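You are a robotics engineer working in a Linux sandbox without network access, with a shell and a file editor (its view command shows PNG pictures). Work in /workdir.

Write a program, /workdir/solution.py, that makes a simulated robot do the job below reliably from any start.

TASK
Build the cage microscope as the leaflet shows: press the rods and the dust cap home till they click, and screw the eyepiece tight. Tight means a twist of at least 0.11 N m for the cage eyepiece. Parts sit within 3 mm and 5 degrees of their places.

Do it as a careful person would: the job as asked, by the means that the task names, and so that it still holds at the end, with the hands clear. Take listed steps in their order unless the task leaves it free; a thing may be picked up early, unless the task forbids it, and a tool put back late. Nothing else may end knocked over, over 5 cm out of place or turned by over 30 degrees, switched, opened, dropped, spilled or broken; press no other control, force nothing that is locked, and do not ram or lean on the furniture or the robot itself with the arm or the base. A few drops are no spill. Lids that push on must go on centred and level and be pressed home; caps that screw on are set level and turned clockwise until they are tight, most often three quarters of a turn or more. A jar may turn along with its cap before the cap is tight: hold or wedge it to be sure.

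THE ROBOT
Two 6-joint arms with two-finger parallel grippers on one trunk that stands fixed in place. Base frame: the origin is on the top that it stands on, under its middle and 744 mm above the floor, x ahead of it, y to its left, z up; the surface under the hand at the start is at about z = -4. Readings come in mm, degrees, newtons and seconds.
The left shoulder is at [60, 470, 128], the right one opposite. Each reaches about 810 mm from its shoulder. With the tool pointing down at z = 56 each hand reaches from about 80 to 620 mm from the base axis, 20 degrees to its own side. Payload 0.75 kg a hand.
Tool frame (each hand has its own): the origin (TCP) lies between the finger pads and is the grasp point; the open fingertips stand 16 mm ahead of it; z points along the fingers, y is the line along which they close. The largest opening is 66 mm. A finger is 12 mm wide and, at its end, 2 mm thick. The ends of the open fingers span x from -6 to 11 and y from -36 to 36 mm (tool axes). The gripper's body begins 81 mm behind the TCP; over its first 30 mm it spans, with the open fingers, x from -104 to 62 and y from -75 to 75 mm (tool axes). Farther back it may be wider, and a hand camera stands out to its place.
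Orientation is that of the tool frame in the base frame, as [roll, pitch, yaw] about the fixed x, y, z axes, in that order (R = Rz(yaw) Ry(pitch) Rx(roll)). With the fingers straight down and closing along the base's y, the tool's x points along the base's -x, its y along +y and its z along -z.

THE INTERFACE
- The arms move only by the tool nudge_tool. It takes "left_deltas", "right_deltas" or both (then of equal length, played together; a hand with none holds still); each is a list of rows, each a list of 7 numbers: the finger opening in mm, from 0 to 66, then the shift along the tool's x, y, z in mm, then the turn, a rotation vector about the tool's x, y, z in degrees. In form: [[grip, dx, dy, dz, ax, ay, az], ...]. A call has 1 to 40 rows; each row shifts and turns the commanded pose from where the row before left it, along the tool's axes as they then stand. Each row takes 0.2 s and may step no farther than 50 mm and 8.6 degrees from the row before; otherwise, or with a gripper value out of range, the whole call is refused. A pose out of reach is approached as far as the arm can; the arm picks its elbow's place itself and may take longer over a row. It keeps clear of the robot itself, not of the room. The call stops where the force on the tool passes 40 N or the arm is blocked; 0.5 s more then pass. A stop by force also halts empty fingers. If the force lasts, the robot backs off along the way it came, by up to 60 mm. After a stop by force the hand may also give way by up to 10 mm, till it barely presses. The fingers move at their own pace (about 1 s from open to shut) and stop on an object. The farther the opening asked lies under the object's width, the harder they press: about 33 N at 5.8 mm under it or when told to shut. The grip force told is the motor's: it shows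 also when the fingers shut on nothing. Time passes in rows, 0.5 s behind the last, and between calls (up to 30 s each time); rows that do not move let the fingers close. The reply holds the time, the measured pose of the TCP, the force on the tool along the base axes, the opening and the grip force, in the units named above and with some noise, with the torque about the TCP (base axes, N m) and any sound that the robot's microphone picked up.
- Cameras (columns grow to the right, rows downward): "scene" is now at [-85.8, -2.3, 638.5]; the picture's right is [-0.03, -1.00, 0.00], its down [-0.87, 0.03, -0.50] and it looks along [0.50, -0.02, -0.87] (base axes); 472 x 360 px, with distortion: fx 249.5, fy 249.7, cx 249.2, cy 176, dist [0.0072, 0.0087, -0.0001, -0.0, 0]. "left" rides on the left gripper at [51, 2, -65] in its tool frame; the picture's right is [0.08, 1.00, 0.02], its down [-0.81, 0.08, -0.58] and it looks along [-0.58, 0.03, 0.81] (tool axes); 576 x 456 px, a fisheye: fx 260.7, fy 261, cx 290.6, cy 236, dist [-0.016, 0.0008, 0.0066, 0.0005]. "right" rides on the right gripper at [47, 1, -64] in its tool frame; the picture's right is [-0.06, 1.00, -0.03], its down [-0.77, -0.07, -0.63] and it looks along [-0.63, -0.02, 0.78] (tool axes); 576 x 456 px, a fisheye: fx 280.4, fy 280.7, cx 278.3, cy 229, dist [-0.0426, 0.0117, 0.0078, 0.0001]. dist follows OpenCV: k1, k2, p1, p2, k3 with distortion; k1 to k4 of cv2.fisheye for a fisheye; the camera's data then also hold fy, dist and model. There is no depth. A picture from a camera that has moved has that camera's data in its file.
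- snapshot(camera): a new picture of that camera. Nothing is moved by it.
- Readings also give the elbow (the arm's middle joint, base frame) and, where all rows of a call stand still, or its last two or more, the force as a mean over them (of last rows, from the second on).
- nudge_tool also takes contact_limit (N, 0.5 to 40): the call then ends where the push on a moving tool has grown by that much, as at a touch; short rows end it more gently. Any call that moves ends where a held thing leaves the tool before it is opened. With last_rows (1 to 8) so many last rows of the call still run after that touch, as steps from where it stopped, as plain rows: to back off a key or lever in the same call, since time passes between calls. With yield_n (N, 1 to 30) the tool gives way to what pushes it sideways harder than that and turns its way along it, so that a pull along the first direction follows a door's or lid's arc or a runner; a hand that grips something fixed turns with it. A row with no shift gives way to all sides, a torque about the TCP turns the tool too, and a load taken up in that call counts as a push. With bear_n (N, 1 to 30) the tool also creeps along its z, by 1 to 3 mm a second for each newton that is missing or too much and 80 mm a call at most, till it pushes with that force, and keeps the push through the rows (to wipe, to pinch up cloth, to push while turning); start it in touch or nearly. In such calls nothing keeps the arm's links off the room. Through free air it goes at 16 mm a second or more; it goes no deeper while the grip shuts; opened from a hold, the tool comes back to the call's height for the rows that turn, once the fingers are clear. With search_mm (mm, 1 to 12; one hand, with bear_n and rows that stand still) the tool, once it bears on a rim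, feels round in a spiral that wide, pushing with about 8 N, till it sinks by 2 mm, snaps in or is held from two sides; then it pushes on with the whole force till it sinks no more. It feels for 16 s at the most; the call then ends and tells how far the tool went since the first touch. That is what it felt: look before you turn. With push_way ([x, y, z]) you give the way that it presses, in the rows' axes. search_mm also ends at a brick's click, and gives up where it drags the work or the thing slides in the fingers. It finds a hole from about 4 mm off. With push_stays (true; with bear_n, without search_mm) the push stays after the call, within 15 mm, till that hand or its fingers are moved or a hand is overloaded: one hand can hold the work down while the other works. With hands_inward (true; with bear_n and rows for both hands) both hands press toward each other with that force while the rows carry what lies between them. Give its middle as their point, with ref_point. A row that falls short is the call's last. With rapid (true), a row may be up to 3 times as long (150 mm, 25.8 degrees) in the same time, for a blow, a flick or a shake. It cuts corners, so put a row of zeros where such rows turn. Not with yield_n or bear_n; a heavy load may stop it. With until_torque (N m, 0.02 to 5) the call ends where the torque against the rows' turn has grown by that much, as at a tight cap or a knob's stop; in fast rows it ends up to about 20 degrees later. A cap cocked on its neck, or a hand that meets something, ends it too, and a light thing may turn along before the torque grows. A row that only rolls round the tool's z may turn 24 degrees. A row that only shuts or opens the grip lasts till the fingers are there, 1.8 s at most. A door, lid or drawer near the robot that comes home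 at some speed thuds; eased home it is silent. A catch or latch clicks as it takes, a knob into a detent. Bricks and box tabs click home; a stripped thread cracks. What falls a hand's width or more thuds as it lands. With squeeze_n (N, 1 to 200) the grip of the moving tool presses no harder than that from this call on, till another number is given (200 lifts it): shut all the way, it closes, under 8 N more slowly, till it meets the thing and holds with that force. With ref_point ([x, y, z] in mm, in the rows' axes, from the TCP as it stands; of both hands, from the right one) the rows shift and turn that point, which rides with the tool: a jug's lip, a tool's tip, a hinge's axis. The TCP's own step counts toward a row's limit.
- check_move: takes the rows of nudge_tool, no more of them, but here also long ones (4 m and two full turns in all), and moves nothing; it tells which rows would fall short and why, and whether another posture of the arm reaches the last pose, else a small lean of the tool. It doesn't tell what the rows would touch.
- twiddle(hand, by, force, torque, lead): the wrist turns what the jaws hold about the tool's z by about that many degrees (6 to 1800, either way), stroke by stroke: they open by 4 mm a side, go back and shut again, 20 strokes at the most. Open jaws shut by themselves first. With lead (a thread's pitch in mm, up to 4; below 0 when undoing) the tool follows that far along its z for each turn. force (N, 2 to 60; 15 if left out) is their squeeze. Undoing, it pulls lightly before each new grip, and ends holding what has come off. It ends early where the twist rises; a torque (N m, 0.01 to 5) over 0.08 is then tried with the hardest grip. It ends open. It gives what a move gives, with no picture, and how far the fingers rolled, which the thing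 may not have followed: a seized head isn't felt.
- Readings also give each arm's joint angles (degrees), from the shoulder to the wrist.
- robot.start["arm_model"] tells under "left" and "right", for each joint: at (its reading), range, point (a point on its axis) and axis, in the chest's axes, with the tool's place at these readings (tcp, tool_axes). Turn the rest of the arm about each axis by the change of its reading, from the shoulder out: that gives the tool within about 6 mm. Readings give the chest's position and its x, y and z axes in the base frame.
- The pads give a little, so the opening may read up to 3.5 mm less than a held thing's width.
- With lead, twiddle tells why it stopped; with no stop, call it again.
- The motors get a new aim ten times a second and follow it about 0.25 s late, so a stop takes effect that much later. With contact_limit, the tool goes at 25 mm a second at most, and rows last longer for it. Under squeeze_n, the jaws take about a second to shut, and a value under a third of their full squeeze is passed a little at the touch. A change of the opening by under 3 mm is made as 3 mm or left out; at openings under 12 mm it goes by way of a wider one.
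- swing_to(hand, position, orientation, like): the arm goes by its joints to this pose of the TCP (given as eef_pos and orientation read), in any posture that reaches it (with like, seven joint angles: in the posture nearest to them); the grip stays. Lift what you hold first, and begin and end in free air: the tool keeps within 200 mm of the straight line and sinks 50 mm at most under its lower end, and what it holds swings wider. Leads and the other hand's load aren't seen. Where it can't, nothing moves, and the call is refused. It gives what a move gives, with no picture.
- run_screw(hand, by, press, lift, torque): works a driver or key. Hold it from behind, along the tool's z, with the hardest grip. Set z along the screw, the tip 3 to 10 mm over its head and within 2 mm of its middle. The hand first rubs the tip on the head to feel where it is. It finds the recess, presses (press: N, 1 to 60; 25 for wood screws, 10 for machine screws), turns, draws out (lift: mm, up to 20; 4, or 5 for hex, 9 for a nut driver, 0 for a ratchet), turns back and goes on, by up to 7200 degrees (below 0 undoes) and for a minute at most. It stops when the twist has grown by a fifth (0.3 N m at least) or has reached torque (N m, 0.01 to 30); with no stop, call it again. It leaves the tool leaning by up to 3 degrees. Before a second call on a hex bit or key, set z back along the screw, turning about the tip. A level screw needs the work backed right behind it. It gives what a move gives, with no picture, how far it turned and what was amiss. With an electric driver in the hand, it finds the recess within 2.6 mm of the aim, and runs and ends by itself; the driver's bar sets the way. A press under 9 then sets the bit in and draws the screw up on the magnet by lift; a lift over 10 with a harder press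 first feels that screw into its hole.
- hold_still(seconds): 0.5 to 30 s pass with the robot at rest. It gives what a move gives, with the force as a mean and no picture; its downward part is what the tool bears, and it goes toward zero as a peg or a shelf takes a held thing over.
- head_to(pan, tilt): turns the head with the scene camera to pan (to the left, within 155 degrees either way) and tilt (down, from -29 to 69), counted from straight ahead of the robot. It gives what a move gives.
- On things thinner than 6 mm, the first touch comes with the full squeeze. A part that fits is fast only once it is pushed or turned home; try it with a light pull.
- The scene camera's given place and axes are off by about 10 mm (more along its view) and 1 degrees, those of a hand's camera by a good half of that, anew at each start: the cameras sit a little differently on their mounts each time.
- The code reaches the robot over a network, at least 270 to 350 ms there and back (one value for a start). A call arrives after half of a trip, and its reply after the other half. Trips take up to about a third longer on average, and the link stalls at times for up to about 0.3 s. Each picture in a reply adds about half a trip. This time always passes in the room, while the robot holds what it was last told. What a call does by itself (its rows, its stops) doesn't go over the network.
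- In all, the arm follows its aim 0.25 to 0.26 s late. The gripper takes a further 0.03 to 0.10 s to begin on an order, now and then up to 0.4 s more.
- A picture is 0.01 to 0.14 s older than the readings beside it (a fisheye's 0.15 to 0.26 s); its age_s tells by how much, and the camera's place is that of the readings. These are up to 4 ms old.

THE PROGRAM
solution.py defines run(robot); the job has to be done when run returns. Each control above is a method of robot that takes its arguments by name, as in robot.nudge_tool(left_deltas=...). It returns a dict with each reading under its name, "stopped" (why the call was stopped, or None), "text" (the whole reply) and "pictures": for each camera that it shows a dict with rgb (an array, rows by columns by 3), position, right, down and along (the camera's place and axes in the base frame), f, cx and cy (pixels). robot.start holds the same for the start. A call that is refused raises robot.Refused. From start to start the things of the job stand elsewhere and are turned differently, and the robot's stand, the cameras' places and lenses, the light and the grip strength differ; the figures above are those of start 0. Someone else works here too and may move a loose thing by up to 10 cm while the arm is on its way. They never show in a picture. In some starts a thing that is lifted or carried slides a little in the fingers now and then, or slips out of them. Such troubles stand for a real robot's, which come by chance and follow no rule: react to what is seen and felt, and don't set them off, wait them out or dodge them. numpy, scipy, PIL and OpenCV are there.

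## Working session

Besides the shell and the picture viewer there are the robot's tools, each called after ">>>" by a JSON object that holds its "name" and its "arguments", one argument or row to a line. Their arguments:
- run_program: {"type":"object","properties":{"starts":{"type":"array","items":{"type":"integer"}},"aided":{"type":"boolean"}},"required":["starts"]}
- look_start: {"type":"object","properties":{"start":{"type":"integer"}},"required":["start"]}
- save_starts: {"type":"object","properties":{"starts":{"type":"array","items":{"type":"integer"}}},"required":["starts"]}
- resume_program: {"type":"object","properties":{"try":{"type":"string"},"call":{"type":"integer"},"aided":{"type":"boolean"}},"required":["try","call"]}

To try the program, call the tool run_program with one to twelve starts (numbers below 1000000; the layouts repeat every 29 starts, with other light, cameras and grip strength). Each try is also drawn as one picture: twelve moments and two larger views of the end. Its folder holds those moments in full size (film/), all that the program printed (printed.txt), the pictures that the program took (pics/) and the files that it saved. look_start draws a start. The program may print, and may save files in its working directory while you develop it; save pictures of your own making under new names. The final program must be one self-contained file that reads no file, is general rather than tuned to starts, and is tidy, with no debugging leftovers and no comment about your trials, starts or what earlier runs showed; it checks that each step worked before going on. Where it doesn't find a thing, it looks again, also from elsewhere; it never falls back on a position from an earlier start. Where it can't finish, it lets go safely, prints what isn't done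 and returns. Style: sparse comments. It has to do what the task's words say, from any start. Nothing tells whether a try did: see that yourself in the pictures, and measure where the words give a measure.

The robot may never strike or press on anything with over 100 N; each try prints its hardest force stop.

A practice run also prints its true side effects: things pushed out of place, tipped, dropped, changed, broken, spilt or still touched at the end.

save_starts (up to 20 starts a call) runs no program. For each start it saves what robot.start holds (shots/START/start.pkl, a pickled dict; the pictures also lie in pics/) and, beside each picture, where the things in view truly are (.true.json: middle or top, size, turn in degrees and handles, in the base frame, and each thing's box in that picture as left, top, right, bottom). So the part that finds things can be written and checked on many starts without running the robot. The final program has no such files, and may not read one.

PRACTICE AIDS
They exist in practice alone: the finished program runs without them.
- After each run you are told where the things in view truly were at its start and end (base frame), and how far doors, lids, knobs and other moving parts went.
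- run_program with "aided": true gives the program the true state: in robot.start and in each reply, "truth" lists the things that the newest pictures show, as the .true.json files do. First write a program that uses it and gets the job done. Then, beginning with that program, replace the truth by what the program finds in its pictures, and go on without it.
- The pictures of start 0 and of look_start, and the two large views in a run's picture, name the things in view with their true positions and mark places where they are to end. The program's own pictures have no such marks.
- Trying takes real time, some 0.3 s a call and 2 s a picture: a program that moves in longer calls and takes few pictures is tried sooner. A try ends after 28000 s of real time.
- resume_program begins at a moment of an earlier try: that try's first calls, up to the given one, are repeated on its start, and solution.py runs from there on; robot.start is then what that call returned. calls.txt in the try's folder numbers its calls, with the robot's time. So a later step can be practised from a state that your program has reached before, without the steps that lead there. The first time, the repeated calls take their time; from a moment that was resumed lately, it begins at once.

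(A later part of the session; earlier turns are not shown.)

```bash
cd /workdir && cat src/a_base.py src/b_arm.py src/c_parts.py
```

```text
"""Builds the cage microscope with two arms, guided by the hand cameras."""
import contextlib
import copy
import functools
import itertools
from collections import namedtuple

import cv2
import numpy as np
from numpy.linalg import inv, norm
from scipy import ndimage
from scipy.spatial.transform import Rotation


class Trouble(Exception):
    """A step did not work out."""


class Lost(Trouble):
    """A part is nowhere on the table, so that trying again is of no use."""


# ---------------------------------------------------------------- geometry

def rot(x=0., y=0., z=0.):
    T = np.eye(4)
    T[:3, :3] = cv2.Rodrigues(np.radians([x, y, z]))[0]
    return T


def shift(x=0., y=0., z=0.):
    T = np.eye(4)
    T[:3, 3] = x, y, z
    return T


def motion(pivot, by):
    """A shift by the first three numbers and a turn by the last three, both in the pivot's frame."""
    return pivot @ shift(*by[:3]) @ rot(*by[3:]) @ inv(pivot)


def turn_of(T):
    return Rotation.from_matrix(T[:3, :3]).as_rotvec(degrees=True)


def apply(T, points):
    return np.asarray(points) @ T[:3, :3].T + T[:3, 3]


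def between(A, B, t):
    T = A @ rot(*turn_of(inv(A) @ B) * t)
    T[:3, 3] = A[:3, 3] + t * (B[:3, 3] - A[:3, 3])
    return T


def heading(v):
    return np.degrees(np.arctan2(v[1], v[0]))


def wrap(angle, period=360):
    return (angle + period / 2) % period - period / 2


def grid(*axes):
    return np.stack(np.meshgrid(*axes, indexing='ij'), -1)
# ---------------------------------------------------------------- arms

UPPER, FORE, HAND, CRANK = 305.93, 300., 199.75, 11.31
LOW = np.array([-170, -100, 18, -168, 14, -168])
HIGH = np.array([170, 67, 150, 168, 121, 168])
STIFFNESS = np.array([70, 119, 126, 42, 42, 17.])  # N mm per square degree
OPEN, FOREARM_RADIUS = 66., 45.


def links(q):
    """Frames of elbow, wrist and tool, seen from the shoulder."""
    elbow = rot(z=q[0]) @ rot(y=q[1] + CRANK) @ shift(z=UPPER)
    wrist = elbow @ rot(y=q[2] - CRANK) @ shift(z=FORE)
    return elbow, wrist, wrist @ rot(z=q[3]) @ rot(y=q[4]) @ rot(z=q[5]) @ shift(z=HAND)


def joints(T):
    w = T[:3, 3] - HAND * T[:3, 2]
    bend = np.arccos(np.clip((w @ w - UPPER ** 2 - FORE ** 2) / (2 * UPPER * FORE), -1, .997))
    lift = np.arctan2(np.hypot(*w[:2]), w[2]) - np.arctan2(FORE * np.sin(bend), UPPER + FORE * np.cos(bend))
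    M = (rot(z=heading(w)) @ rot(y=np.degrees(lift + bend))).T @ T
    wrist = np.arctan2(M[1, 2], M[0, 2]), np.arccos(np.clip(M[2, 2], -1, 1)), np.arctan2(M[2, 1], -M[2, 0])
    return np.degrees([0, lift, bend, *wrist]) + [heading(w), -CRANK, CRANK, 0, 0, 0]


def sag_and_friction(q):
    """Degrees by which the command has to lead each joint: against gravity, and to move it."""
    upper, fore = np.sin(np.radians([q[1] + CRANK, q[1] + q[2]]))
    R = rot(y=q[1] + q[2]) @ rot(z=q[3])
    hand = np.cross((R @ rot(y=q[4]))[:3, 2], [0, 0, -1])
    elbow = fore + .2 * hand[1]
    shoulder = 1.3 * upper + elbow
    sag = -np.array([0, .64 * shoulder, .58 * elbow, .4 * hand @ R[:3, 2], .35 * hand @ R[:3, 1], 0])
    return sag, np.array([.31, .1 + .34 * max(shoulder, .6), .47, .12, .11, .23])


class Arm:
    """One arm. Poses are in the table's frame, corrected by the calibration in `errors`."""

    # shoulder place and tilt, joint offsets, camera place and turn
    SPREAD = np.array([4, 4, 6, .4, .4, 1.5, .6, .6, 2.5, 2, 2, 4, 4, 5, .5, .5, .5])

    def __init__(self, robot, side):
        self.robot, self.side = robot, side
        self.sign = 1 if side == 'left' else -1
        self.shoulder = np.array([60., 470 * self.sign, 128])
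        self.errors = np.zeros(len(self.SPREAD))
        self.read(robot.start)
        self.aim, self.grip, self.other, self.heard = self.q.copy(), OPEN, None, ''
        data = robot.start['pictures'][side]
        camera = shift(*data['position'])
        camera[:3, :3] = Rotation.from_matrix(np.c_[data['right'], data['down'], data['along']]).as_matrix()
        self.bracket = inv(shift(*self.shoulder) @ links(self.q)[2]) @ camera

    def read(self, reply):
        T = shift(*(reply[self.side + '_eef_pos'] - self.shoulder))
        T[:3, :3] = Rotation.from_euler('xyz', reply[self.side + '_orientation'], degrees=True).as_matrix()
        self.q, self.reply = joints(T), reply
        self.opening = reply[self.side + '_opening']
        self.force = np.array(reply.get(self.side + '_mean force', reply[self.side + '_contact_force']))

    def mount(self):
        return shift(*(self.shoulder + self.errors[:3] + [0, 0, 4])) @ rot(*self.errors[3:5])

    def pose(self, q=None):
        return self.mount() @ links((self.q if q is None else q) + self.errors[5:11])[2]

    def eye(self):
        return shift(*self.errors[11:14]) @ self.bracket @ rot(*self.errors[14:])

    def solve(self, T):
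        return joints(inv(self.mount()) @ T) - self.errors[5:11]

    def reaches(self, T, margin=0):
        q = self.solve(T)
        return bool((q > LOW + margin).all() and (q < HIGH - margin).all())

    def forearm(self, q):
        elbow, wrist, _ = links(q + self.errors[5:11])
        return apply(self.mount(), np.linspace(elbow[:3, 3], wrist[:3, 3], 20))

    def jacobian(self, q, point):
        """Millimetres that a point of the tool moves for a degree of each joint."""
        here = apply(self.pose(q), point)
        return np.array([apply(self.pose(q + .01 * e), point) - here for e in np.eye(6)]).T / .01

    def command(self, control, aim, **arguments):
        try:
            self.read(control(**arguments))
        except self.robot.Refused as refusal:
            raise Trouble(refusal) from None
        self.aim, self.heard = aim.copy(), self.heard + self.reply.get('heard', '')
        if self.reply['stopped']:
            for arm in (self, self.other):
                arm.read(self.reply)
                arm.aim = arm.q.copy()
            raise Trouble(self.reply['stopped'])

    def send(self, aims, wait=1, **options):
        rows, last = [], self.aim
        for aim in aims:
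            step = inv(links(last)[2]) @ links(aim)[2]
            n = int(max(norm(step[:3, 3]) / 45, norm(turn_of(step)) / 8, abs(aim - last).max() / 12)) + 1
            way = [links(q)[2] for q in np.linspace(last, aim, n + 1)]
            steps = [inv(A) @ B for A, B in zip(way, way[1:])]
            rows += [[float(v) for v in (self.grip, *D[:3, 3], *turn_of(D))] for D in steps]
            last = aim
        rows += [[float(self.grip), 0, 0, 0, 0, 0, 0]] * wait
        for i in range(0, len(rows), 40):
            self.command(self.robot.nudge_tool, last, **{self.side + '_deltas': rows[i:i + 40]}, **options)

    def swing(self, q):
        """Goes to a posture by an absolute command, which also tells where the command stands."""
        aim = q + sag_and_friction(q)[0]
        T = shift(*self.shoulder) @ links(aim)[2]
        angles = Rotation.from_matrix(T[:3, :3]).as_euler('xyz', degrees=True)
        like = np.insert(aim * [-self.sign, 1, 1, -self.sign, 1, -self.sign], 2, 0)
        self.command(self.robot.swing_to, aim, hand=self.side, position=T[:3, 3].tolist(),
                     orientation=angles.tolist(), like=like.tolist())

    def follow(self, way, wait=1, **options):
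        aims, last = [], self.q
        for q in way:
            sag, friction = sag_and_friction(q)
            aims.append(q + sag + friction * np.clip((q - last) / .08, -1, 1))
            last = np.clip(last, q - .08, q + .08)
        self.send(aims, wait, **options)

    def line(self, T, step=12., start=None):
        A = self.pose() if start is None else start
        n = int(max(norm(T[:3, 3] - A[:3, 3]) / step, norm(turn_of(inv(A) @ T)) / 5)) + 1
        return [np.clip(self.solve(between(A, T, (i + 1) / n)), LOW - 3, HIGH + 2) for i in range(n)]

    def move(self, T, step=12., wait=1):
        self.follow(self.line(T, step), wait)

    def set_grip(self, opening, **options):
        self.grip = float(np.clip(opening, 0, OPEN))
        self.send([], 2, **options)

    def roll(self, angle, **options):
        """Turns the wrist, and tells whether the twist stopped it."""
        try:
            self.send([self.aim + [0, 0, 0, 0, 0, angle]], 0, **options)
        except Trouble as trouble:
            if 'torque' not in str(trouble):
                raise
        return bool(self.reply['stopped'])

    def twist(self):
        """Turns the wrist a little clockwise and tells the torque that this takes, friction included."""
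        self.roll(2.5)
        return -self.pose()[:3, 2] @ self.reply[self.side + '_wrist_torque']

    def snapshot(self):
        return Picture(self, self.robot.snapshot(camera=self.side)['pictures'][self.side])

    def glide(self, by):
        """Shifts the command without turning it, which the motors follow more evenly."""
        side = np.radians(np.cross([0, 0, 1], links(self.q)[1][:3, 3]))
        turn, lead = by @ side / (side @ side), self.aim[0] - self.q[0]
        wanted = turn + .3 * np.sign(turn) if abs(turn) * norm(side) > .3 else np.clip(lead, -.15, .15)
        by, T = by + side * (wanted - lead - turn), links(self.aim)[2]
        self.send([joints(shift(*by * t) @ T) for t in np.linspace(0, 1, int(norm(by) / 1.5) + 2)[1:]])

    def sink(self, point, goal, gain):
        self.glide((goal - apply(self.pose(), point)) * [gain, gain, 1])

    def hover(self, T, point, within, tries=6):
        """Lowers a point of the tool to its place, anew till the sticking joints leave it close enough."""
        goal, above = apply(T, point), np.array([0, 0, 7.])
        for attempt in range(tries):
            self.move(shift(z=16) @ T)
            self.swing(self.q)
            self.move(shift(*above) @ T, 3)
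            above += .6 * np.clip(goal + [0, 0, 7] - apply(self.pose(), point), -3, 3)
            self.sink(point, goal + [0, 0, 3], .8)
            self.sink(point, goal, .5)
            miss = apply(self.pose(), point) - goal
            if norm(miss * [1, 1, .2]) < within + .1 * attempt or attempt and miss[2] > 4:
                break

    def bear(self, force):
        """Adds to the downward push without pushing sideways."""
        lead = self.jacobian(self.q, PAD).T @ [0, 0, -force] / STIFFNESS
        self.send(np.linspace(self.aim, self.aim + lead, 4)[1:])
# ---------------------------------------------------------------- parts

def circle(x, y, radius, z, spacing):
    a = np.linspace(0, 2 * np.pi, int(max(8, 2 * np.pi * radius / spacing)), endpoint=False)
    return np.c_[x + radius * np.cos(a), y + radius * np.sin(a), z + 0 * a, -np.sin(a), np.cos(a), 0 * a]


def segment(a, b, spacing):
    way = np.subtract(b, a)
    n = int(norm(way) / spacing) + 1
    return np.c_[a + np.outer((np.arange(n) + .5) / n, way), np.tile(way / norm(way), (n, 1))]


class Shape:
    """Stacked solids (radius or half sides, bottom, top) with the rims of their bores (x, y, radius, z)."""

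    def __init__(self, solids, bores=(), colour=None, face=-1):
        self.solids, self.bores, self.colour = solids, bores, colour
        self.outline, _, self.face = solids[face]
        self.height = solids[-1][2]
        self.radius = max(norm(size) for size, _, _ in solids)
        self.span = np.hypot(self.radius, self.height / 2)
        self.width = 2 * max(np.min(size) for size, _, _ in solids)
        self.period = 0 if np.isscalar(self.outline) else 90 if np.ptp(self.outline) == 0 else 180

    def resting(self, tilt):
        """The pose in which it rests on the table: upright, on its side or upside down."""
        middle = Part.scale * self.height / 2
        return shift(z=Part.scale * self.width / 2 if tilt == 90 else middle) @ rot(y=tilt) @ shift(z=-middle)

    def reversed(self):
        return shift(z=Part.scale * self.height) @ rot(y=180)

    def edges(self, eye, spacing):
        """Points and directions of the edges and of the outline that is seen from `eye`."""
        lines = [circle(*bore, spacing) for bore in self.bores if bore[2] > .6 * spacing]
        for size, bottom, top in self.solids:
            levels = (bottom, top) if top - bottom > 2 else (top,)
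            if np.isscalar(size):
                lines += [circle(0, 0, size, z, spacing) for z in levels]
                a = np.arctan2(eye[1], eye[0]) + np.arccos(size / max(size, norm(eye[:2]))) * np.array([-1, 1])
                corners = size * np.c_[np.cos(a), np.sin(a)]
            else:
                corners = CORNERS * size
                lines += [segment([*corners[i - 1], z], [*corners[i], z], spacing) for i in range(4) for z in levels]
            lines += [segment([*c, bottom], [*c, top], spacing) for c in corners if len(levels) > 1]
        return np.vstack(lines)

    def hides(self, eye, points):
        way, hidden = eye - points + 1e-9, np.zeros(len(points), bool)
        for size, bottom, top in self.solids:
            half = np.broadcast_to(size, 2) - .05
            ends = (np.array([[*-half, bottom + .05], [*half, top - .05]])[:, None] - points) / way
            enter, leave = ends.min(0).max(1), ends.max(0).min(1)
            if np.isscalar(size):
                a, b = (way[:, :2] ** 2).sum(1), (way[:, :2] * points[:, :2]).sum(1)
                root = np.sqrt(np.maximum(b * b - a * ((points[:, :2] ** 2).sum(1) - half[0] ** 2), 0))
                enter, leave = np.maximum(enter, (-b - root) / a), np.minimum(leave, (-b + root) / a)
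            hidden |= np.maximum(enter, 0) < np.minimum(leave, 1)
        return hidden

    def distance(self, points):
        gaps = []
        for size, bottom, top in self.solids:
            aside = norm(points[:, :2], axis=1, keepdims=True) if np.isscalar(size) else abs(points[:, :2])
            out = np.c_[aside - size, np.maximum(bottom - points[:, 2], points[:, 2] - top)]
            gaps.append(norm(np.maximum(out, 0), axis=1) + np.minimum(out.max(1), 0))
        return np.min(gaps, 0)


def rod_holes(radius, z):
    return [(x, y, radius, z) for x, y in 20 * CORNERS]


# A top face's colour: ranges of the logarithms of brightness, red/green and blue/green, less the table's.
CORNERS = np.array([[1, 1], [-1, 1], [-1, -1], [1, -1]])
CELL = [(9.5, .4, 6), (12.5, 6, 17), (11.6, 17, 18)], [(0, 0, 8.9, 18)]
PALE, DARK = [(0, .9), (-.08, .09), (-.11, .09)], [(-2.5, -.18), (-.12, .14), (-.12, .14)]
SHAPES = {
    'base': Shape([((60, 60), 0, 24)], [(0, 0, 13.1, 24), *rod_holes(3.35, 24)], [(-.5, .5), (-.4, -.06), (.05, .3)]),
    'rod stand': Shape([((25, 87.5), 0, 28)], (), PALE),
    'lamp': Shape([(12.5, 0, 29.2)], [(0, 0, 9, 30)], [(-.3, .7), (-.08, .25), (-2, -.2)]),
    'plate': Shape([((27, 27), 0, 12)], [(0, 0, 10.1, 12), *rod_holes(3.5, 12)], DARK),
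    'target cell': Shape(*CELL, PALE),
    'short tube': Shape([(18, 0, 20)], [(0, 0, 13.1, 0), (0, 0, 13.1, 20)], PALE),
    'objective': Shape(*CELL, [(-.8, .4), (.03, .3), (-.8, -.13)]),
    'long tube': Shape([(18, 0, 32)], [(0, 0, 13.1, 0), (0, 0, 13.1, 32)], [(-2, .2), (-2, -.25), (-1.2, -.12)]),
    'head plate': Shape([((27, 27), 0, 12), (14.5, 12, 17)],
                        [(0, 0, 9.9, 0), (0, 0, 9.9, 17), *rod_holes(3.5, 0), *rod_holes(3.5, 12)],
                        [(-2, .3), (.6, 3), (-1.5, .8)], face=0),
    'eyepiece': Shape([(9.3, 0, 6), (15, 6, 29.8), (12, 29.8, 39.2)], [(0, 0, 7.2, 40)], DARK),
    'dust cap': Shape([(15.5, 0, 13), (14.6, 13, 14)], [(0, 0, 12.5, 0)], [(-.5, .5), (.2, .9), (-1.5, -.25)]),
    'rod': Shape([(3, 2, 126), (1.8, 126, 128)], (), PALE),
}
STEADY = 'base', 'rod stand'
REVERSIBLE = 'rod', 'plate', 'short tube', 'long tube'


class Part:
    """A thing with its pose on the table or, while it has a holder, in that arm's tool frame."""

    scale, fast, grasp = 1., False, np.eye(4)

    def __init__(self, name, local, holder=None):
        self.name, self.shape, self.local, self.holder = name, SHAPES[name], local, holder

    def pose(self, picture=None):
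        return self.holder.pose(picture and picture.q) @ self.local if self.holder else self.local

    def place(self, T):
        self.local = inv(self.holder.pose()) @ T if self.holder else T

    def frame(self, picture=None):
        return self.pose(picture) * [self.scale, self.scale, self.scale, 1]

    def at(self, z):
        return apply(self.frame(), [0, 0, z])

    def middle(self):
        return self.at(self.shape.height / 2)

    def tilt(self):
        return np.degrees(np.arccos(np.clip(self.pose()[2, 2], -1, 1)))

    def points(self):
        return apply(self.frame(), self.shape.edges(np.ones(3), 6)[:, :3])

    def distance(self, points):
        return self.shape.distance(apply(inv(self.frame()), np.atleast_2d(points))) * self.scale

    def hides(self, eye, points, picture=None):
        back = inv(self.frame(picture))
        return self.shape.hides(apply(back, eye), apply(back, np.atleast_2d(points)))


# Sections of a finger: tool z, from x, to x, and its inner and outer face beyond half the opening.
FINGER = np.array([[14.5, -1.2, 9.4, -.15, -.15], [-26, -15.1, 17.5, 3.55, 17.5], [-40, -21, 23, 4.8, 24],
                   [-48, -24, 31, 5.5, 27], [-60, -28, 32, 6.5, 31], [-81, -22, 18, 8, 31]])
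HOUSING = [((-32, 25), (-73, 73), (-114, -81)), ((-104, -50), (-24, 24), (-135, -97)),
           ((25, 60), (-14, 14), (-88, -62)), ((-35, 28), (-32, 32), (-230, -114))]
PAD, TIP = np.array([3.5, 0, 11]), 15.


def finger_pieces(opening):
    """Convex pieces of both fingers, each by the corners of two sections."""
    corners = np.array([[(x, opening / 2 + y, s[0]) for x in s[1:3] for y in s[3:]] for s in FINGER])
    return [np.vstack(corners[i:i + 2]) * [1, side, 1] for i in range(len(FINGER) - 1) for side in (1, -1)]


@functools.cache
def gripper(opening):
    """Points on the gripper's surface."""
    points = [piece[:4] + [0, 0, 1] for piece in finger_pieces(opening)[:2]]
    for piece in finger_pieces(opening):
        spacing = 3 if piece[0, 2] > -45 else 8
        for section in np.linspace(piece[:4], piece[4:], int(np.ptp(piece[:, 2]) / spacing) + 2):
            points += [section] + [segment(section[i], section[i + 2], spacing)[:, :3] for i in (0, 1)]
    for box in HOUSING:
        block = grid(*[np.linspace(a, b, int((b - a) / 9) + 2) for a, b in box]).reshape(-1, 3)
        points.append(block[(block[:, :, None] == box).any((1, 2))])
    return np.vstack(points)


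def tool_at(point, turn, lean):
    """The tool's pose with its pads at the point, the fingers leaning from straight down toward `turn`."""
    return shift(*point) @ rot(z=turn) @ rot(y=180 - lean) @ shift(*-PAD)


class Fingertips:
    """The outline of the open fingers' ends, as their own camera sees it."""

    height = 0

    def edges(self, eye, spacing):
        return np.vstack([segment(tip[a], tip[b], spacing) for tip in finger_pieces(OPEN)[:2]
                          for a, b in ((0, 2), (0, 4), (3, 7))])

    def hides(self, eye, points):
        return np.zeros(len(points), bool)


SHAPES['fingertips'] = Fingertips()
```

```bash
cd /workdir && cat src/d_vision.py src/e_survey.py
```

```text
# ---------------------------------------------------------------- pictures

BENCH = grid(np.arange(-20, 650, 2.), np.arange(-630, 630, 2.))


class Picture:
    """A fisheye picture of a hand camera. Its larger derived images are kept for a few pictures only."""

    def __init__(self, arm, data):
        self.arm, self.q, self.opening, self.rgb = arm, arm.q.copy(), arm.opening, data['rgb']
        self.f, self.centre = np.array([data['f'], data['fy']]), np.array([data['cx'], data['cy']])
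        self.lens = np.r_[data['dist'][::-1], 1]
        self.prepare()

    def prepare(self):
        """Masks the fingers and the lens's dark corners, and finds the table's colour."""
        lit = np.argwhere(self.image.max(2) > 45)[:, ::-1].astype(np.int32)
        clear = cv2.fillConvexPoly(np.zeros(self.image.shape[:2], np.uint8), cv2.convexHull(lit), 1)
        for piece in finger_pieces(self.opening):
            cv2.fillConvexPoly(clear, cv2.convexHull(self.project(piece, inv(self.arm.eye())).astype(np.int32)), 0)
        self.clear = cv2.erode(clear, np.ones((5, 5)), borderValue=0)
        pixels, weight = self.cover(BENCH[::5, ::5], 0)
        self.table = np.float32([np.quantile(channel, .5, weights=weight + 1e-9, method='inverted_cdf')
                                 for channel in cv2.split(tint_of(sample(self.image, pixels)))])

    @property
    @functools.lru_cache(3)
    def image(self):
        return cv2.GaussianBlur(self.rgb.astype(np.float32), (0, 0), .7)

    @property
    @functools.lru_cache(8)
    def field(self):
        field, strength = edge_field(self.image)
        return field / (strength + 2.5 ** 2) * self.clear[..., None]

    @property
    def tint(self):
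        return tint_of(self.image) - self.table

    def coloured(self, shape):
        return cv2.inRange(self.tint, *np.transpose(shape.colour)) / np.float32(255)

    def roughness(self):
        return edge_field(cv2.GaussianBlur(self.image, (0, 0), 1))[1][..., 0]

    def silhouette(self, part):
        hull = cv2.convexHull(self.project(part.points()).astype(np.int32))
        return cv2.fillConvexPoly(np.zeros_like(self.clear), hull, 1) * self.clear > 0

    def without(self, parts):
        """A copy in which the edges of these parts are masked."""
        picture = copy.copy(self)
        picture.clear = self.clear.copy()
        for part in parts:
            for pixel in self.outline(part, parts)[1].round().astype(int):
                cv2.circle(picture.clear, pixel, 3, 0, -1)
        return picture

    def oddness(self, shape, known):
        """How much each pixel speaks for a thing like this, and against the table and the known parts."""
        faces = {part: self.silhouette(part) for part in known}
        table = ~np.any(list(faces.values()), 0)
        ground = ~np.any([face for part, face in faces.items() if part.name != 'base'], 0)
        odd = ((self.tint / np.float32([.3, .15, .15])) ** 2).sum(2) * table + self.roughness() / 50 * self.clear
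        alike = self.coloured(shape) * ground
        return (1 - np.exp(-odd - 3 * alike * ~table)) * (1 + alike)

    def cover(self, places, z):
        """The pixels of a level grid of places, and how well each is seen."""
        points = np.dstack([places, np.full(places.shape[:2], z)])
        pixels, way = self.project(points), self.pose()[:3, 3] - points
        detail = np.clip(way[..., 2] / norm(way, axis=2) ** 3 * self.f[0] ** 2, 0, 1)
        return pixels, (sample(self.clear, pixels) * detail).astype(np.float32)

    def pose(self):
        return self.arm.pose(self.q) @ self.arm.eye()

    def project(self, points, T=None):
        P = apply(inv(self.pose()) if T is None else T, points)
        r = np.hypot(P[..., 0], P[..., 1]) + 1e-9
        angle = np.minimum(np.arctan2(r, P[..., 2]), 1.5)
        return P[..., :2] * (angle * np.polyval(self.lens, angle ** 2) / r)[..., None] * self.f + self.centre

    def outline(self, part, others=()):
        """The part's edge points that should show, their pixels and the normals there."""
        camera, frame = self.pose(), part.frame(self)
        T = inv(camera) @ frame
        eye = inv(T)[:3, 3]
        lines = part.shape.edges(eye, 3 * norm(eye - [0, 0, part.shape.height / 2]) / self.f[0])
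        lines = lines[sample(self.clear, self.project(lines[None, :, :3], T))[0] > 0]
        for other in {part, *others}:
            lines = lines[~other.hides(camera[:3, 3], apply(frame, lines[:, :3]), self)]
        pixels = self.project(lines[:, :3], T)
        along = self.project(lines[:, :3] + .05 * lines[:, 3:], T) - pixels
        return lines[:, :3], pixels, along[:, ::-1] * [1, -1] / (norm(along, axis=1, keepdims=True) + 1e-12)

    def sparse_outline(self, part, others=()):
        """The outline without the points that crowd together where a face is seen edge-on."""
        outline = self.outline(part, others)
        single = np.unique(outline[1] // 3 @ [1, 1e4], return_index=True)[1]
        return [column[single] for column in outline]

    def support(self, part, moves, others=()):
        """How many of the part's edge points lie along edges after each of the moves, and of how many."""
        points, _, normals = self.sparse_outline(part, others)
        moved = apply(part.frame(self), points) @ moves[:, :3, :3].transpose(0, 2, 1) + moves[:, None, :3, 3]
        return np.tensordot(sample(self.field, self.project(moved)), doubled(normals)), len(points)

    def sweep(self, part, ways):
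        """The same, quickly and roughly, for small shifts."""
        _, pixels, normals = self.sparse_outline(part)
        steps = self.project(part.middle() + ways) - self.project(part.middle())
        return np.tensordot(sample(self.field, pixels + steps[:, None]), doubled(normals)), len(pixels)

    def match(self, part, reach, others=()):
        """Pairs the part's edge points with the picture's edges up to `reach` pixels from them."""
        points, pixels, normals = self.outline(part, others)
        steps = np.arange(-reach - .75, reach + .76, .25)
        across = pixels[:, None] + normals[:, None] * steps[:, None]
        profile = sum(sample(self.image, across + k * normals[:, None, ::-1] * [1, -1], cv2.INTER_CUBIC)
                      for k in (-1, 0, 1)) / 3
        slope = norm(profile[:, 4:] - profile[:, :-4], axis=2)
        before, here, after, steps = slope[:, :-2], slope[:, 1:-1], slope[:, 2:], steps[3:-3]
        peaks = (here >= before) & (here > after)
        best = np.arange(len(points)), np.argmax(peaks * np.sqrt(here) * np.exp(-(steps / reach) ** 2), 1)
        bend = np.minimum(before + after - 2 * here, -1e-6)
        offset = (steps + np.clip((before - after) / bend / 8, -.2, .2))[best]
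        weights = (peaks * here ** 2 / (here ** 2 + 6 ** 2))[best]
        return Match(self, part, points, pixels + normals * offset[:, None], normals, weights)


class Match(namedtuple('Match', 'picture part points pixels normals weights')):
    def misses(self):
        seen = self.picture.project(apply(self.part.frame(self.picture), self.points))
        return ((seen - self.pixels) * self.normals).sum(1)


def tint_of(image):
    return cv2.transform(np.log(image + 8), np.float32([[1 / 3, 1 / 3, 1 / 3], [1, -1, 0], [0, -1, 1]]))


def sample(image, pixels, mode=cv2.INTER_LINEAR):
    if not pixels.size:
        return np.zeros(pixels.shape[:2] + image.shape[2:])
    return cv2.remap(image, pixels.astype(np.float32), None, mode)


def improve(assign, x, spread, matches, noise):
    """A robust least-squares step for the unknowns x, which `assign` puts into effect."""
    def misses(x):
        assign(x * spread)
        return np.concatenate([m.misses() for m in matches]) / noise

    miss, step = misses(x), 0 * x
    J = np.array([misses(x + 1e-3 * e) - miss for e in np.eye(len(x))]).T / 1e-3
    trust = np.concatenate([m.weights for m in matches])
    for slack in (3, 2, 1.5, 1, 1, 1):
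        weighted = J.T * trust / (1 + ((miss + J @ step) / slack) ** 2) ** 1.5
        step = -np.linalg.solve(weighted @ J + np.eye(len(x)), weighted @ miss + x)
    assign((x + step) * spread)
    return x + step


def doubled(ways):
    x, y = np.moveaxis(ways, -1, 0)
    return np.stack([x * x - y * y, 2 * x * y], -1, dtype=np.float32)


def edge_field(image):
    """Edge directions as doubled angles, so that edges of either sign add up and clutter cancels."""
    dy, dx = (np.atleast_3d(cv2.Scharr(image, cv2.CV_32F, *order, scale=1 / 32)) for order in ((0, 1), (1, 0)))
    field = np.dstack([(dx * dx - dy * dy).sum(2), (2 * dx * dy).sum(2)])
    return field, (dx * dx + dy * dy).sum(2, keepdims=True)


def spot(pictures, shape, places=BENCH, count=1):
    """The likeliest poses of a shape that stands on the table, by its top face's edges and colour."""
    cell, scale = places[1, 0, 0] - places[0, 0, 0], Part.scale
    total, seen = 0, .12 + .04 * len(pictures)
    for picture in pictures:
        pixels, weight = picture.cover(places, shape.face * scale)
        field, strength = edge_field(sample(picture.image, pixels))
        alike = sample(picture.coloured(shape), pixels)
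        total = total + np.dstack([field / (strength + 3 ** 2), alike]) * weight[..., None]
        seen = seen + weight
    *field, alike = cv2.split(total / seen[..., None])
    steps = cell * np.arange(-int(shape.radius / cell) - 6, int(shape.radius / cell) + 7)
    score, turns = np.zeros_like(alike), np.zeros_like(alike)
    for turn in np.arange(0, shape.period or 1, np.degrees(1.5 * cell / shape.radius)):
        xy = grid(steps, steps) @ rot(z=turn)[:2, :2] / scale
        outside = (abs(xy) - shape.outline).max(2) if shape.period else norm(xy, axis=2) - shape.outline
        beyond = np.max([outside] + [r - norm(xy - [x, y], axis=2) for x, y, r, z in shape.bores if z], 0)
        face = cv2.GaussianBlur(np.clip(.5 - beyond / cell, 0, 1).astype(np.float32), (0, 0), .6)
        rim, strength = edge_field(face)
        edges = sum(cv2.filter2D(f, -1, k / strength.sum()) for f, k in zip(field, cv2.split(rim)))
        inner, outer = beyond < -.5, abs(outside - 6) < 2.5
        colour = cv2.filter2D(alike, -1, inner / inner.sum() - .6 * outer / outer.sum())
        fitness = np.maximum(edges + .15, 0) * (colour + .1)
        turns[fitness > score], score = turn, np.maximum(score, fitness)
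    found = []
    for _ in range(count):
        i = np.unravel_index(score.argmax(), score.shape)
        found.append((score[i], shift(*places[i]) @ rot(z=turns[i])))
        score[norm(places - places[i], axis=2) < shape.width] = 0
    return found


def members(part, others):
    return [part] + [other for other in others if other.holder is part]


def tally(pictures, part, others=(), moves=np.eye(4)[None]):
    return map(sum, zip(*(picture.support(member, moves, others)
                          for picture in pictures for member in members(part, others))))


def support(*arguments):
    """The share of a part's outline that shows as edges."""
    hits, count = tally(*arguments)
    return hits / (count + 10)


def evidence(*arguments):
    """How much more of the outline shows than would by chance. Unlike the share, it does not favour hiding."""
    hits, count = tally(*arguments)
    return hits - .25 * count


def hunt(pictures, part, moves, others=()):
    """Moves the part by whichever of the moves the pictures bear out best."""
    scores = support(pictures, part, others, moves)
    part.place(moves[scores.argmax()] @ part.pose())
    return scores.max()


def fit(pictures, part, spread, others=(), reaches=(4, 2.5, 1.5), pivot=None, guess=np.zeros(6)):
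    """Fits the part's pose to the edges, within the spread of its shift and turn in the pivot's frame."""
    T, x = part.pose(), guess
    pivot = shift(*part.middle()) if pivot is None else pivot
    part.place(motion(pivot, x * spread) @ T)
    for reach in reaches:
        matches = [picture.match(member, reach, others) for picture in pictures for member in members(part, others)]
        x = improve(lambda by: part.place(motion(pivot, by) @ T), x, np.array(spread), matches, reach / 3)
    return support(pictures, part, others)[0]


GUESSES = np.random.default_rng(0).normal(0, 1.3, (600, 6))


def track(pictures, part, spread, others=(), pivot=None):
    """Fits from several first guesses, since parallel edges are easily mistaken for one another."""
    T, results = part.pose(), []
    pivot = shift(*part.middle()) if pivot is None else pivot
    scores = support(pictures, part, others, np.array([motion(pivot, x * spread) for x in GUESSES]))
    for guess in (np.zeros(6), *GUESSES[np.argsort(-scores)[:4]]):
        part.place(T)
        score = fit(pictures, part, spread, others, (3, 2, 1.5), pivot, guess)
        results.append((evidence(pictures, part, others)[0], score, part.local))
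    _, score, part.local = max(results, key=lambda result: result[0])
    return score


def track_widely(pictures, part, spreads, others, pivot=None):
    """Takes a fit of wider spread only where the pictures bear it out clearly better."""
    local, results = part.local, []
    for rank, spread in enumerate(spreads):
        part.local = local
        score = track(pictures, part, spread, others, pivot)
        results.append(((evidence(pictures, part, others)[0] + 20) * .93 ** rank, score, part.local))
    _, score, part.local = max(results, key=lambda result: result[0])
    return score


def find_foot(picture, rod, pivot):
    """Swings a held rod about the pads till it ends where the picture turns from dark steel to lighter ground."""
    near = heading(apply(inv(rod.pose()), picture.pose()[:3, 3]))
    rim = np.array([apply(rod.frame() @ rot(z=near + a), [3, 0, 2]) for a in range(-45, 46, 15)])
    moves = [motion(pivot, [0, 0, 0, 0, a, 0]) for a in np.arange(-9, 9, .05)]
    light = sample(picture.tint, picture.project(np.array([apply(M, rim) for M in moves])))[..., 0].mean(1)
    rod.place(moves[6 + np.argmax(light[12:] - light[:-12])] @ rod.pose())


def best_views(pictures, place, count=5):
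    return sorted(pictures, key=lambda p: -p.cover(place[:2] + 15 * CORNERS[None], place[2])[1].sum())[:count]
# ---------------------------------------------------------------- calibration

def finger_picture(pictures):
    """The open fingers before a blank ground, since nothing else is dark in all of the pictures."""
    picture = copy.copy(pictures[0])
    picture.rgb = np.minimum(np.max([p.rgb for p in pictures], 0), 150)
    picture.clear = np.ones_like(picture.clear)
    return picture


def find_fingers(arm, pictures):
    def assign(x):
        arm.errors[11:] = x

    picture, tips, x = finger_picture(pictures), Part('fingertips', np.eye(4), arm), np.zeros(6)
    tips.scale = 1
    for reach in (40, 25, 12, 6, 3):
        match = picture.match(tips, reach)
        x = improve(assign, x, Arm.SPREAD[11:], [match], reach / 2)
    for picture in pictures:
        picture.prepare()
    return match


def sightings(pictures, name):
    """Where a part shows in the single pictures, tied to the place that most of them agree on."""
    top = np.array([0, 0, SHAPES[name].face])
    found = [(picture, *spot([picture], SHAPES[name], BENCH[::2, ::2] if name == 'base' else BENCH)[0])
             for picture in pictures]
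    found = [(picture, score, T, picture.project(apply(T, top))) for picture, score, T in found if score > .15]
    if len(found) < 3:
        return []
    part = Part(name, max((f[2] for f in found), key=lambda T: sum(
        score / (1 + (norm(picture.project(apply(T, top)) - pixel) / 40) ** 2) for picture, score, _, pixel in found)))
    return [Match(picture, part, np.array([top, top]), pixel, np.eye(2), np.full(2, 2 * score))
            for picture, score, _, pixel in found]


def adjust(arms, parts, matches, noise, scale_spread):
    """Fits the arms' errors, the parts' places and their common scale to what the pictures show."""
    poses, scale = [part.local for part in parts], Part.scale

    def assign(x):
        for arm, errors in zip(arms, np.split(x[:len(known)], len(arms))):
            arm.errors = errors
        for part, T, (dx, dy, turn) in zip(parts, poses, x[len(known):-1].reshape(-1, 3)):
            part.local = motion(shift(*T[:3, 3]), [dx, dy, 0, 0, 0, turn]) @ T
        Part.scale = scale + x[-1]

    known = np.concatenate([arm.errors / Arm.SPREAD for arm in arms])
    spread = np.r_[np.tile(Arm.SPREAD, len(arms)), [50, 50, 5] * len(parts), scale_spread]
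    improve(assign, np.r_[known, np.zeros(3 * len(parts) + 1)], spread, matches, noise)


def identify(pictures, names):
    """Finds the named upright parts, the clearest first and never two in one place."""
    options, wanted, found = [], list(names), []
    for name in dict.fromkeys(names):
        for score, T in spot(pictures, SHAPES[name], BENCH, 4):
            part = Part(name, T)
            options.append((max(score, 0) ** .5 * fit(best_views(pictures, T[:3, 3]), part, [3, 3, 0, 0, 0, 4]), part))
    for score, part in sorted(options, key=lambda option: -option[0]):
        if part.name in wanted and score > .25 and all(other.distance(part.middle()[None])[0] > 3 for other in found):
            wanted.remove(part.name)
            found.append(part)
    return found


def calibrate(arms, pictures, names):
    """Finds the arms' errors together with the parts that serve as landmarks."""
    tips = [find_fingers(arm, [p for p in pictures if p.arm is arm]) for arm in arms]
    seen = [m for name in ('base', 'lamp', 'dust cap', 'head plate', 'long tube') for m in sightings(pictures, name)]
    for noise in (25, 12, 6, 3, 1.5):
        adjust(arms, list(dict.fromkeys(m.part for m in seen)), seen + tips, noise, 0)
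    for reaches in ((5, 3), (2.5, 1.5)):
        parts = identify(pictures, names)
        for reach in reaches:
            matches = [picture.match(part, reach, parts) for picture in pictures for part in parts]
            adjust(arms, parts, [m for m in matches if len(m.points) > 4] + tips, reach / 3, .05)
    return parts


def fit_rod(pictures, rod, others, most=5):
    foot, tilts = shift(*rod.at(11)), np.arange(-most, most + .1, .5)
    hunt(pictures, rod, np.array([motion(foot, [0, 0, 0, a, b, 0]) for a in tilts for b in tilts]), others)
    return fit(pictures, rod, [.4, .4, .5, 1, 1, 0], others, (2, 1.5), foot)


ROOM = grid(*[np.arange(a, b, 8, np.int16) for a, b in ((-160, 800), (-760, 760), (0, 400))])
EMPTY = np.full(ROOM.shape[:3], 99, np.int8)


def free_room(pictures, parts):
    """Distances from whatever is neither a known part nor air through which the bare table was seen."""
    votes = 0
    for picture in pictures:
        bare = cv2.inRange(picture.tint, (-.5, -.05, -.05), (.25, .05, .05)) * (picture.roughness() < 12)
        bare = cv2.morphologyEx(bare * picture.clear / 255, cv2.MORPH_OPEN, np.ones((9, 9)))
        votes = votes + np.array([sample(bare, picture.project(sheet)) for sheet in ROOM])
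    solid, floor = np.minimum.accumulate(votes < 1.5, 2), ROOM[:, :, 1].reshape(-1, 3)
    solid[np.min([part.distance(floor) for part in parts], 0).reshape(solid.shape[:2]) < 28] = False
    return 8 * ndimage.distance_transform_edt(~ndimage.minimum_filter(solid, (3, 3, 1))).astype(np.float32) - 4


def clearance(room, points):
    return ndimage.map_coordinates(room, (points - ROOM[0, 0, 0]).T / 8, order=1, mode='nearest')
```

```bash
cd /workdir && cat src/e_zsearch.py src/f_plan.py
```

```text
# ---------------------------------------------------------------- search for things in any pose

def strays(pictures, shape, known, room, count):
    """The likeliest middles of things of this size that are neither known parts nor the clutter of the room."""
    cell, size, lowest = 4., max(shape.radius, 8), min(shape.radius, shape.height / 2)
    places = grid(np.arange(-140, 680, cell), np.arange(-660, 660, cell))
    oddness, scores = [cv2.GaussianBlur(p.oddness(shape, known), (0, 0), 1.5) for p in pictures], []
    levels = lowest + np.r_[0:42:6, 45:150:9]
    for z in levels:
        views = [picture.cover(places, z) for picture in pictures]
        odd = sum(sample(image, pixels) * weight for image, (pixels, weight) in zip(oddness, views))
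        points = np.insert(places.reshape(-1, 2), 2, z, 1)
        apart = np.min([part.distance(points) for part in known], 0).reshape(odd.shape)
        odd *= (apart > 1) / (.1 + sum(weight for _, weight in views))
        score = cv2.GaussianBlur(odd, (0, 0), .6 * size / cell) - cv2.GaussianBlur(odd, (0, 0), 1.4 * size / cell)
        score *= np.where(clearance(room, points) > 0, 1, .3).reshape(odd.shape) / (1 + (z / 100) ** 2)
        scores.append(score * (apart > lowest - 3) * (np.minimum(apart, z) < min(shape.span, 30)))
    scores = np.array(scores)
    for _ in range(count):
        level, *i = np.unravel_index(scores.argmax(), scores.shape)
        place = np.append(places[tuple(i)], levels[level])
        scores[np.hypot(norm(places - place[:2], axis=2), (levels[:, None, None] - place[2]) / 1.5) < 30] = 0
        yield place


def attitudes(shape, tilts, step):
    for tilt in tilts:
        for turn in np.linspace(0, 360, int(360 / step * np.sin(np.radians(tilt))) + 1, endpoint=False):
            for spin in np.arange(0, shape.period or 1, step) if tilt != 90 else [0]:
                yield rot(z=turn) @ rot(y=tilt) @ rot(z=spin)


def likely_poses(pictures, name, place, turns):
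    """Of these turns of a part, the few that match best, each shifted to where it does."""
    part, results = Part(name, np.eye(4)), []
    steps = np.linspace(-1, 1, 13) * max(12, part.shape.radius / 3)
    ways = grid(steps, steps, np.arange(-9, 10, 3)).reshape(-1, 3)
    for turn in turns:
        part.local = shift(*place) @ turn @ shift(z=-Part.scale * part.shape.height / 2)
        part.local = shift(z=max(0, 9 - part.points()[:, 2].min())) @ part.local
        hits, counts = map(sum, zip(*(picture.sweep(part, ways) for picture in pictures)))
        results.append((hits.max() - .2 * counts, shift(*ways[hits.argmax()]) @ part.local))
    return [T for _, T in sorted(results, key=lambda result: -result[0])[:8]]


def rod_poses(pictures, place):
    """The straight stretches through about this place that the pictures' edges run along."""
    turns = np.array(list(attitudes(SHAPES['rod'], np.arange(0, 91, 2.5), 2.5)))
    for rise in (-8, -4, 0, 4, 8):
        points, score = place + [0, 0, rise] + turns[:, None, :3, 2] * np.arange(-128, 129, 8)[:, None], 0
        for picture in pictures:
            pixels = picture.project(points)
            along = doubled(np.gradient(pixels, axis=1))
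            field = sample(cv2.GaussianBlur(picture.field, (0, 0), 2.5), pixels)
            score = score - (field * along).sum(2) / (norm(along, axis=2) + 1)
        score = ndimage.uniform_filter1d(np.where(points[..., 2] > -2, score, -1), 15, mode='constant')
        i = np.unravel_index(score.argmax(), score.shape)
        rod = Part('rod', shift(*points[i]) @ turns[i[0]] @ shift(z=-64 * Part.scale))
        for spread in (2, 1):
            hunt(pictures, rod, np.array([motion(shift(*rod.middle()), x * spread) for x in GUESSES]))
            hunt(pictures, rod, np.array([motion(rod.local, [0, 0, z, 0, 0, 0]) for z in range(-25, 26)]))
        yield rod.local


def settled(part):
    """The nearest pose of rest on the table."""
    tilt, T = 90 * round(part.tilt() / 90), part.pose()
    turn = heading(T[:3, 2]) if tilt == 90 else heading(T[:3, 1]) - 90
    return Part(part.name, shift(*part.middle()[:2]) @ rot(z=turn) @ part.shape.resting(tilt))


def doubt(pictures, part, known):
    """What speaks against a find: a wrong colour, a place in mid-air or one that another part takes up."""
    points = part.points()
    gaps = {other: other.distance(points).min() for other in known}
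    depths = [other.distance(part.middle())[0] if other.holder or other.name in STEADY else gap
              for other, gap in gaps.items()]
    hues = np.vstack([picture.tint[picture.silhouette(part)][:, 1:] for picture in pictures])
    low, high = np.transpose(part.shape.colour[1:])
    coloured = ((hues > low - .03) & (hues < high + .03)).all(1).sum() > .1 * len(hues)
    resting = points[:, 2].min() > -4 and min(points[:, 2].min(), *gaps.values()) < 4
    return .2 * (min(depths) < -4) if coloured and resting else 1


def refine(pictures, name, poses, known):
    """The best fit from any of these poses; one that rests on the table is preferred."""
    options = []
    for T in poses:
        free = Part(name, T)
        fits = [(fit(pictures, free, [3, 3, 3, 6, 6, 6], known, (4, 3, 2, 1.5)), .31, free)]
        resting = settled(free)
        if name in STEADY or abs(resting.middle() - free.middle())[2] < 5:
            fits.append((fit(pictures, resting, [3, 3, 0, 0, 0, 6], known), .25, resting))
        for score, chance, part in fits[name in STEADY:]:
            _, shown = tally(pictures, part, known)
            score -= doubt(pictures, part, known) if score > chance else 0
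            options.append((max(score - chance, 0) * shown, score, part))
    return max(options, key=lambda option: option[:2])[1:]


def tumbled(pictures, name, place, known):
    """How well and in which pose a part fits at about this place: on its own, or else leaning on something."""
    shape = SHAPES[name]
    if name == 'rod':
        return refine(pictures, name, rod_poses(pictures, place), known)
    most = 0 if name in STEADY else 90 if name in REVERSIBLE else 180
    turns = attitudes(shape, range(0, most + 1, 90 if shape.period else 30), 240 / shape.span)
    score, part = refine(pictures, name, likely_poses(pictures, name, place, turns), known)
    if score < .6 and most and shape.period and min(other.distance(place)[0] for other in known) < shape.span:
        leaning = likely_poses(pictures, name, place, attitudes(shape, np.arange(10, most, 13), 13))
        score, part = refine(pictures, name, [part.local, *leaning], known)
    return score, part
# ---------------------------------------------------------------- planning

# How high over a part's bottom the fingers end, how far short of its axis, and the tool's leans by preference.
LEANS = 0, 15, 30, 42, -15, -30, -42
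GRIPS = {
    'lamp': (16, 0, LEANS),
    'rod': (112, 0, (0, 12, 24, 36)),
    'plate': (3, 0, LEANS),
    'target cell': (8, 0, (48, 54, 42)),
    'short tube': (7, 1.5, (54, 58, 50)),
    'objective': (8, 0, (48, 54, 42)),
    'long tube': (21, 1.5, (54, 0, 58, 50)),
    'head plate': (3, 0, LEANS),
    'eyepiece': (14, 0, LEANS),
    'dust cap': (4, 0, LEANS),
}
Plan = namedtuple('Plan', 'cost arm grasp opening start goal', defaults=[None] * 5)
NO_PLAN = Plan(np.inf)


def upright_grasps(name, leans=None):
    """Poses of the tool in the frame of a part that stays upright."""
    height, short, usual = GRIPS[name]
    tools = [tool_at([-short, 0, 0], 0, lean) for lean in leans or usual]
    return [shift(z=height * Part.scale - apply(T, gripper(OPEN))[:, 2].min()) @ T for T in tools]


def turning_grasps(shape, lean):
    """Poses of the tool at about this angle to a part's axis, from which the part can be tipped."""
    _, bottom, top = max(shape.solids, key=lambda solid: np.min(solid[0]))
    grasps = []
    for more, side in itertools.product((0, 8, -8, 16), (1, -1)):
        T = tool_at([0, 0, Part.scale * (bottom + top) / 2], 0, side * (lean + more))
        x, _, z = apply(T, gripper(OPEN)[:4]).T
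        beyond = max((side * x).max() + .8 - Part.scale * shape.width / 2, 0)
        within = max(1 - z.min(), 0) + min(Part.scale * shape.height - 1 - z.max(), 0)
        grasps.append(shift(-side * beyond, 0, within) @ T)
    return grasps


def carrying_grasps(part):
    """Ways to take a part that lies awkwardly: from any slant, and near an end or by both ends."""
    grasps = [grasp for lean in (90, 60, 120) for grasp in turning_grasps(part.shape, lean)]
    if part.name == 'rod':
        return grasps + [shift(z=along) @ grasp for along in (35, -35) for grasp in grasps[:2]]
    middle = shift(z=Part.scale * part.shape.height / 2)
    return grasps + [middle @ rot(x=side) @ tool_at([-8, 0, 0], 0, 90) for side in (90, -90)]


def pokes(height):
    """Poses of the tool with the fingers' ends at this height on a part's axis."""
    return [tool_at([0, 0, height * Part.scale], 0, lean) @ shift(z=PAD[2] - TIP) for lean in (0, 10, 20)]


def feasible(plan, part):
    if plan.cost == np.inf:
        raise Trouble(f'the {part.name} cannot be reached')
    return plan


def girth(part, grasp):
    return Part.scale * (part.shape.height if abs(grasp[2, 1]) > .7 else part.shape.width)


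def jaws(part, spare, grasp=None):
    return min(OPEN, round(girth(part, part.grasp if grasp is None else grasp) + spare))


def holds(arm, part):
    return abs(arm.opening + 1.2 - girth(part, part.grasp)) < 3


class Bench:
    """The arms, what is known of the things on the table, and moves that keep clear of them."""

    def __init__(self, robot):
        self.robot, self.arms = robot, [Arm(robot, 'left'), Arm(robot, 'right')]
        self.arms[0].other, self.arms[1].other = self.arms[::-1]
        self.parts, self.built, self.tried, self.room = [], [], [], EMPTY
        self.base = self.stand = None

    def gaps(self, points, ignored=()):
        """The least distances of the points from the known parts, from the table and from anything else."""
        low, high = points.min(0), points.max(0)
        near = [part for part in self.parts if part not in ignored and part.holder not in self.arms and
                norm(part.middle() - np.clip(part.middle(), low, high)) < part.shape.span + 45]
        return np.array([part.distance(points).min() for part in near] + [low[2]]), clearance(self.room, points).min()

    def arm_gaps(self, arm, q, load, ignored=()):
        known, unknown = self.gaps(apply(arm.pose(q), load), ignored)
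        known_too, unknown_too = self.gaps(arm.forearm(q))
        return np.append(known, known_too - FOREARM_RADIUS), min(unknown, unknown_too - FOREARM_RADIUS / 2)

    def risk(self, arm, T, opening, ignored=()):
        if not arm.reaches(T, 2) or not arm.reaches(shift(z=30) @ T):
            return np.inf
        q = arm.solve(T)
        known, unknown = self.arm_gaps(arm, q, gripper(opening), ignored)
        strain = np.exp(-np.minimum(q - LOW, HIGH - q) / [5, 5, 12, 5, 10, 5]).sum() + (abs(q[3]) / 150) ** 2
        return np.inf if known.min() < .3 else 4 * np.exp(-known / 5).sum() + 8 * np.exp(-unknown / 10) + 2 * strain

    def best_turn(self, arm, part, T, grasp, opening, rise=0):
        """Of the part's equivalent poses at T, the one that suits this grasp best."""
        poses = [T] if part.shape.period else [T @ rot(z=heading(T[2]))]
        if part.name in REVERSIBLE and T[2, 2] < .7:
            poses.append(poses[0] @ part.shape.reversed())
        poses = [U @ rot(z=turn) for U in poses for turn in range(0, 360, part.shape.period or 15)]
        options = [(self.risk(arm, U @ grasp, opening, [part]) + 3 * self.repeats(U @ grasp), U)
                   for U in poses if abs(U[2, 1]) < .6 and arm.reaches(shift(z=rise) @ U @ grasp)]
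        return min(options, key=lambda option: option[0], default=(np.inf, T))

    def repeats(self, T):
        """How often a grip in about this pose has been tried before."""
        return sum(norm((U - T)[:3, 3]) < 12 and norm((U - T)[:3, :3]) < .6 for U in self.tried)

    def plans(self, part, start, goal, grasps, rise=0):
        held, start = part.holder in self.arms and start is None, part.pose() if start is None else start
        for arm in [part.holder] if held else self.arms:
            for rank, grasp in enumerate([part.grasp] if held else grasps):
                for spare in (16, 6):
                    opening = jaws(part, spare, grasp)
                    taking, first = (0, start) if held else self.best_turn(arm, part, start, grasp, opening)
                    if taking < np.inf:
                        setting, last = (0, first) if goal is None else self.best_turn(
                            arm, part, goal, grasp, jaws(part, 3, grasp), rise)
                        yield Plan(taking + setting + .3 * rank + (16 - spare) / 2, arm, grasp, opening, first, last)
                        break

    def plan(self, part, goal, grasps, rise=0, start=None):
        """The best arm and grasp to bring a part to the goal or, without one, just to get at it."""
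        return min(self.plans(part, start, goal, grasps, rise), key=lambda plan: plan.cost, default=NO_PLAN)

    def open_places(self, part):
        """Places on the table with room around them, the roomiest and most central first."""
        places = grid(np.arange(120, 520, 10.), np.arange(-400, 400, 10.), [8.]).reshape(-1, 3)
        room = np.min([clearance(self.room, places), *(p.distance(places) for p in self.parts if p is not part)], 0)
        worth = np.where(room > part.shape.span + 10, np.minimum(room, 70) - .15 * abs(places[:, 1]), -np.inf)
        while worth.max() > -np.inf:
            place = places[worth.argmax()]
            worth[norm(places - place, axis=1) < 45] = -np.inf
            yield shift(*place[:2])

    def load(self, arm):
        """Points on the gripper and on what it holds."""
        held = [apply(inv(arm.pose()), part.points()) for part in self.parts if part.holder is arm]
        return np.vstack([gripper(round(max(arm.opening, arm.grip))), *held])

    def travel(self, arm, T):
        """Rises, crosses and sinks to a pose, by the lowest way that keeps well clear of everything."""
        load, ways = self.load(arm), []

        def raised(U, floor):
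            U = shift(z=max(0, floor - apply(U, load)[:, 2].min())) @ U
            wrist = apply(U, [0, 0, -HAND]) - arm.mount()[:3, 3]
            beyond = 1 - np.sqrt(max((UPPER + FORE - 2) ** 2 - wrist[2] ** 2, 0)) / norm(wrist[:2])
            return shift(*-max(beyond, 0) * wrist[:2]) @ U

        routes = [(floor, floor, 0) for floor in (0, 60, 90, 120, 170, 200, 240)] + [(200, 200, 1), (250, 250, 1)]
        for early, late, detour in routes + [(65, 170, 0), (65, 200, 0)] * (arm.grip == 0):
            first, last = raised(arm.pose(), early), raised(T, late)
            middle = [raised(tool_at([300, 220 * arm.sign, 0], -45 * arm.sign, 10), late)] * detour
            if early < late:
                share = 130 / max(norm((last - first)[:2, 3]), 130)
                beside = shift(z=-300) @ arm.pose(share * arm.solve(first) + (1 - share) * arm.solve(last))
                middle = [raised(beside, early), raised(beside, late)]
            stops = [np.clip(arm.solve(U), LOW, HIGH) for U in (first, *middle, last)]
            across = [q for a, b in zip(stops, stops[1:])
                      for q in np.linspace(a, b, int((abs(b - a) / [3, 3, 4, 8, 8, 8]).max()) + 2)[1:]]
            legs = [arm.line(first, 20), across, arm.line(T, 20, last)]
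            gaps = [self.arm_gaps(arm, q, load) for leg in legs for q in leg]
            risk = sum(np.exp(-known.min() / 7) + .3 * np.exp(-unknown / 10) for known, unknown in gaps)
            ways.append((risk + (.0001 if arm.grip else .001) * (early + late) + .05 * detour, legs))
        for leg in min(ways, key=lambda way: way[0])[1]:
            if abs(leg[-1] - arm.q).max() > .3:
                arm.follow(leg)
        arm.swing(arm.q)

    def park(self, arm):
        T = tool_at([330, 470 * arm.sign, 260], 0, 0)
        if norm((T - arm.pose())[:3, 3]) > 40:
            self.travel(arm, T)

    def go(self, arm, T):
        self.park(arm.other)
        self.travel(arm, T)

    def views(self, point, lean, distance, count):
        """Pictures of a point, each from another side."""
        options, others = [], [part for part in self.parts if 2 < part.distance(point)[0] < 150]
        stances = [(lean, distance), (lean + 20, distance), (lean, distance + 60), (lean + 25, .6 * distance)]
        for arm, turn, (rank, (lean, distance)) in itertools.product(self.arms, range(0, 360, 20), enumerate(stances)):
            T = tool_at(point, turn, lean) @ shift(z=-distance)
            risk = self.risk(arm, T, OPEN) + .5 * rank + 20 * (arm.grip == 0)
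            if risk < np.inf and self.gaps(apply(T, self.load(arm)))[0].min() > 6:
                hidden = any(part.hides((T @ arm.eye())[:3, 3], point)[0] for part in others)
                options.append((risk + 1.5 * hidden, arm, turn, T))
        if not options:
            raise Trouble('a place is out of sight')
        for _ in range(count):
            _, arm, turn, T = min(options, key=lambda o: o[0] + .01 * abs(o[1].solve(o[3]) - o[1].q).max())
            options = [(o[0] + 8 * max(0, 1 - abs(wrap(o[2] - turn)) / 100), *o[1:]) for o in options]
            self.go(arm, T)
            yield arm.snapshot()
```

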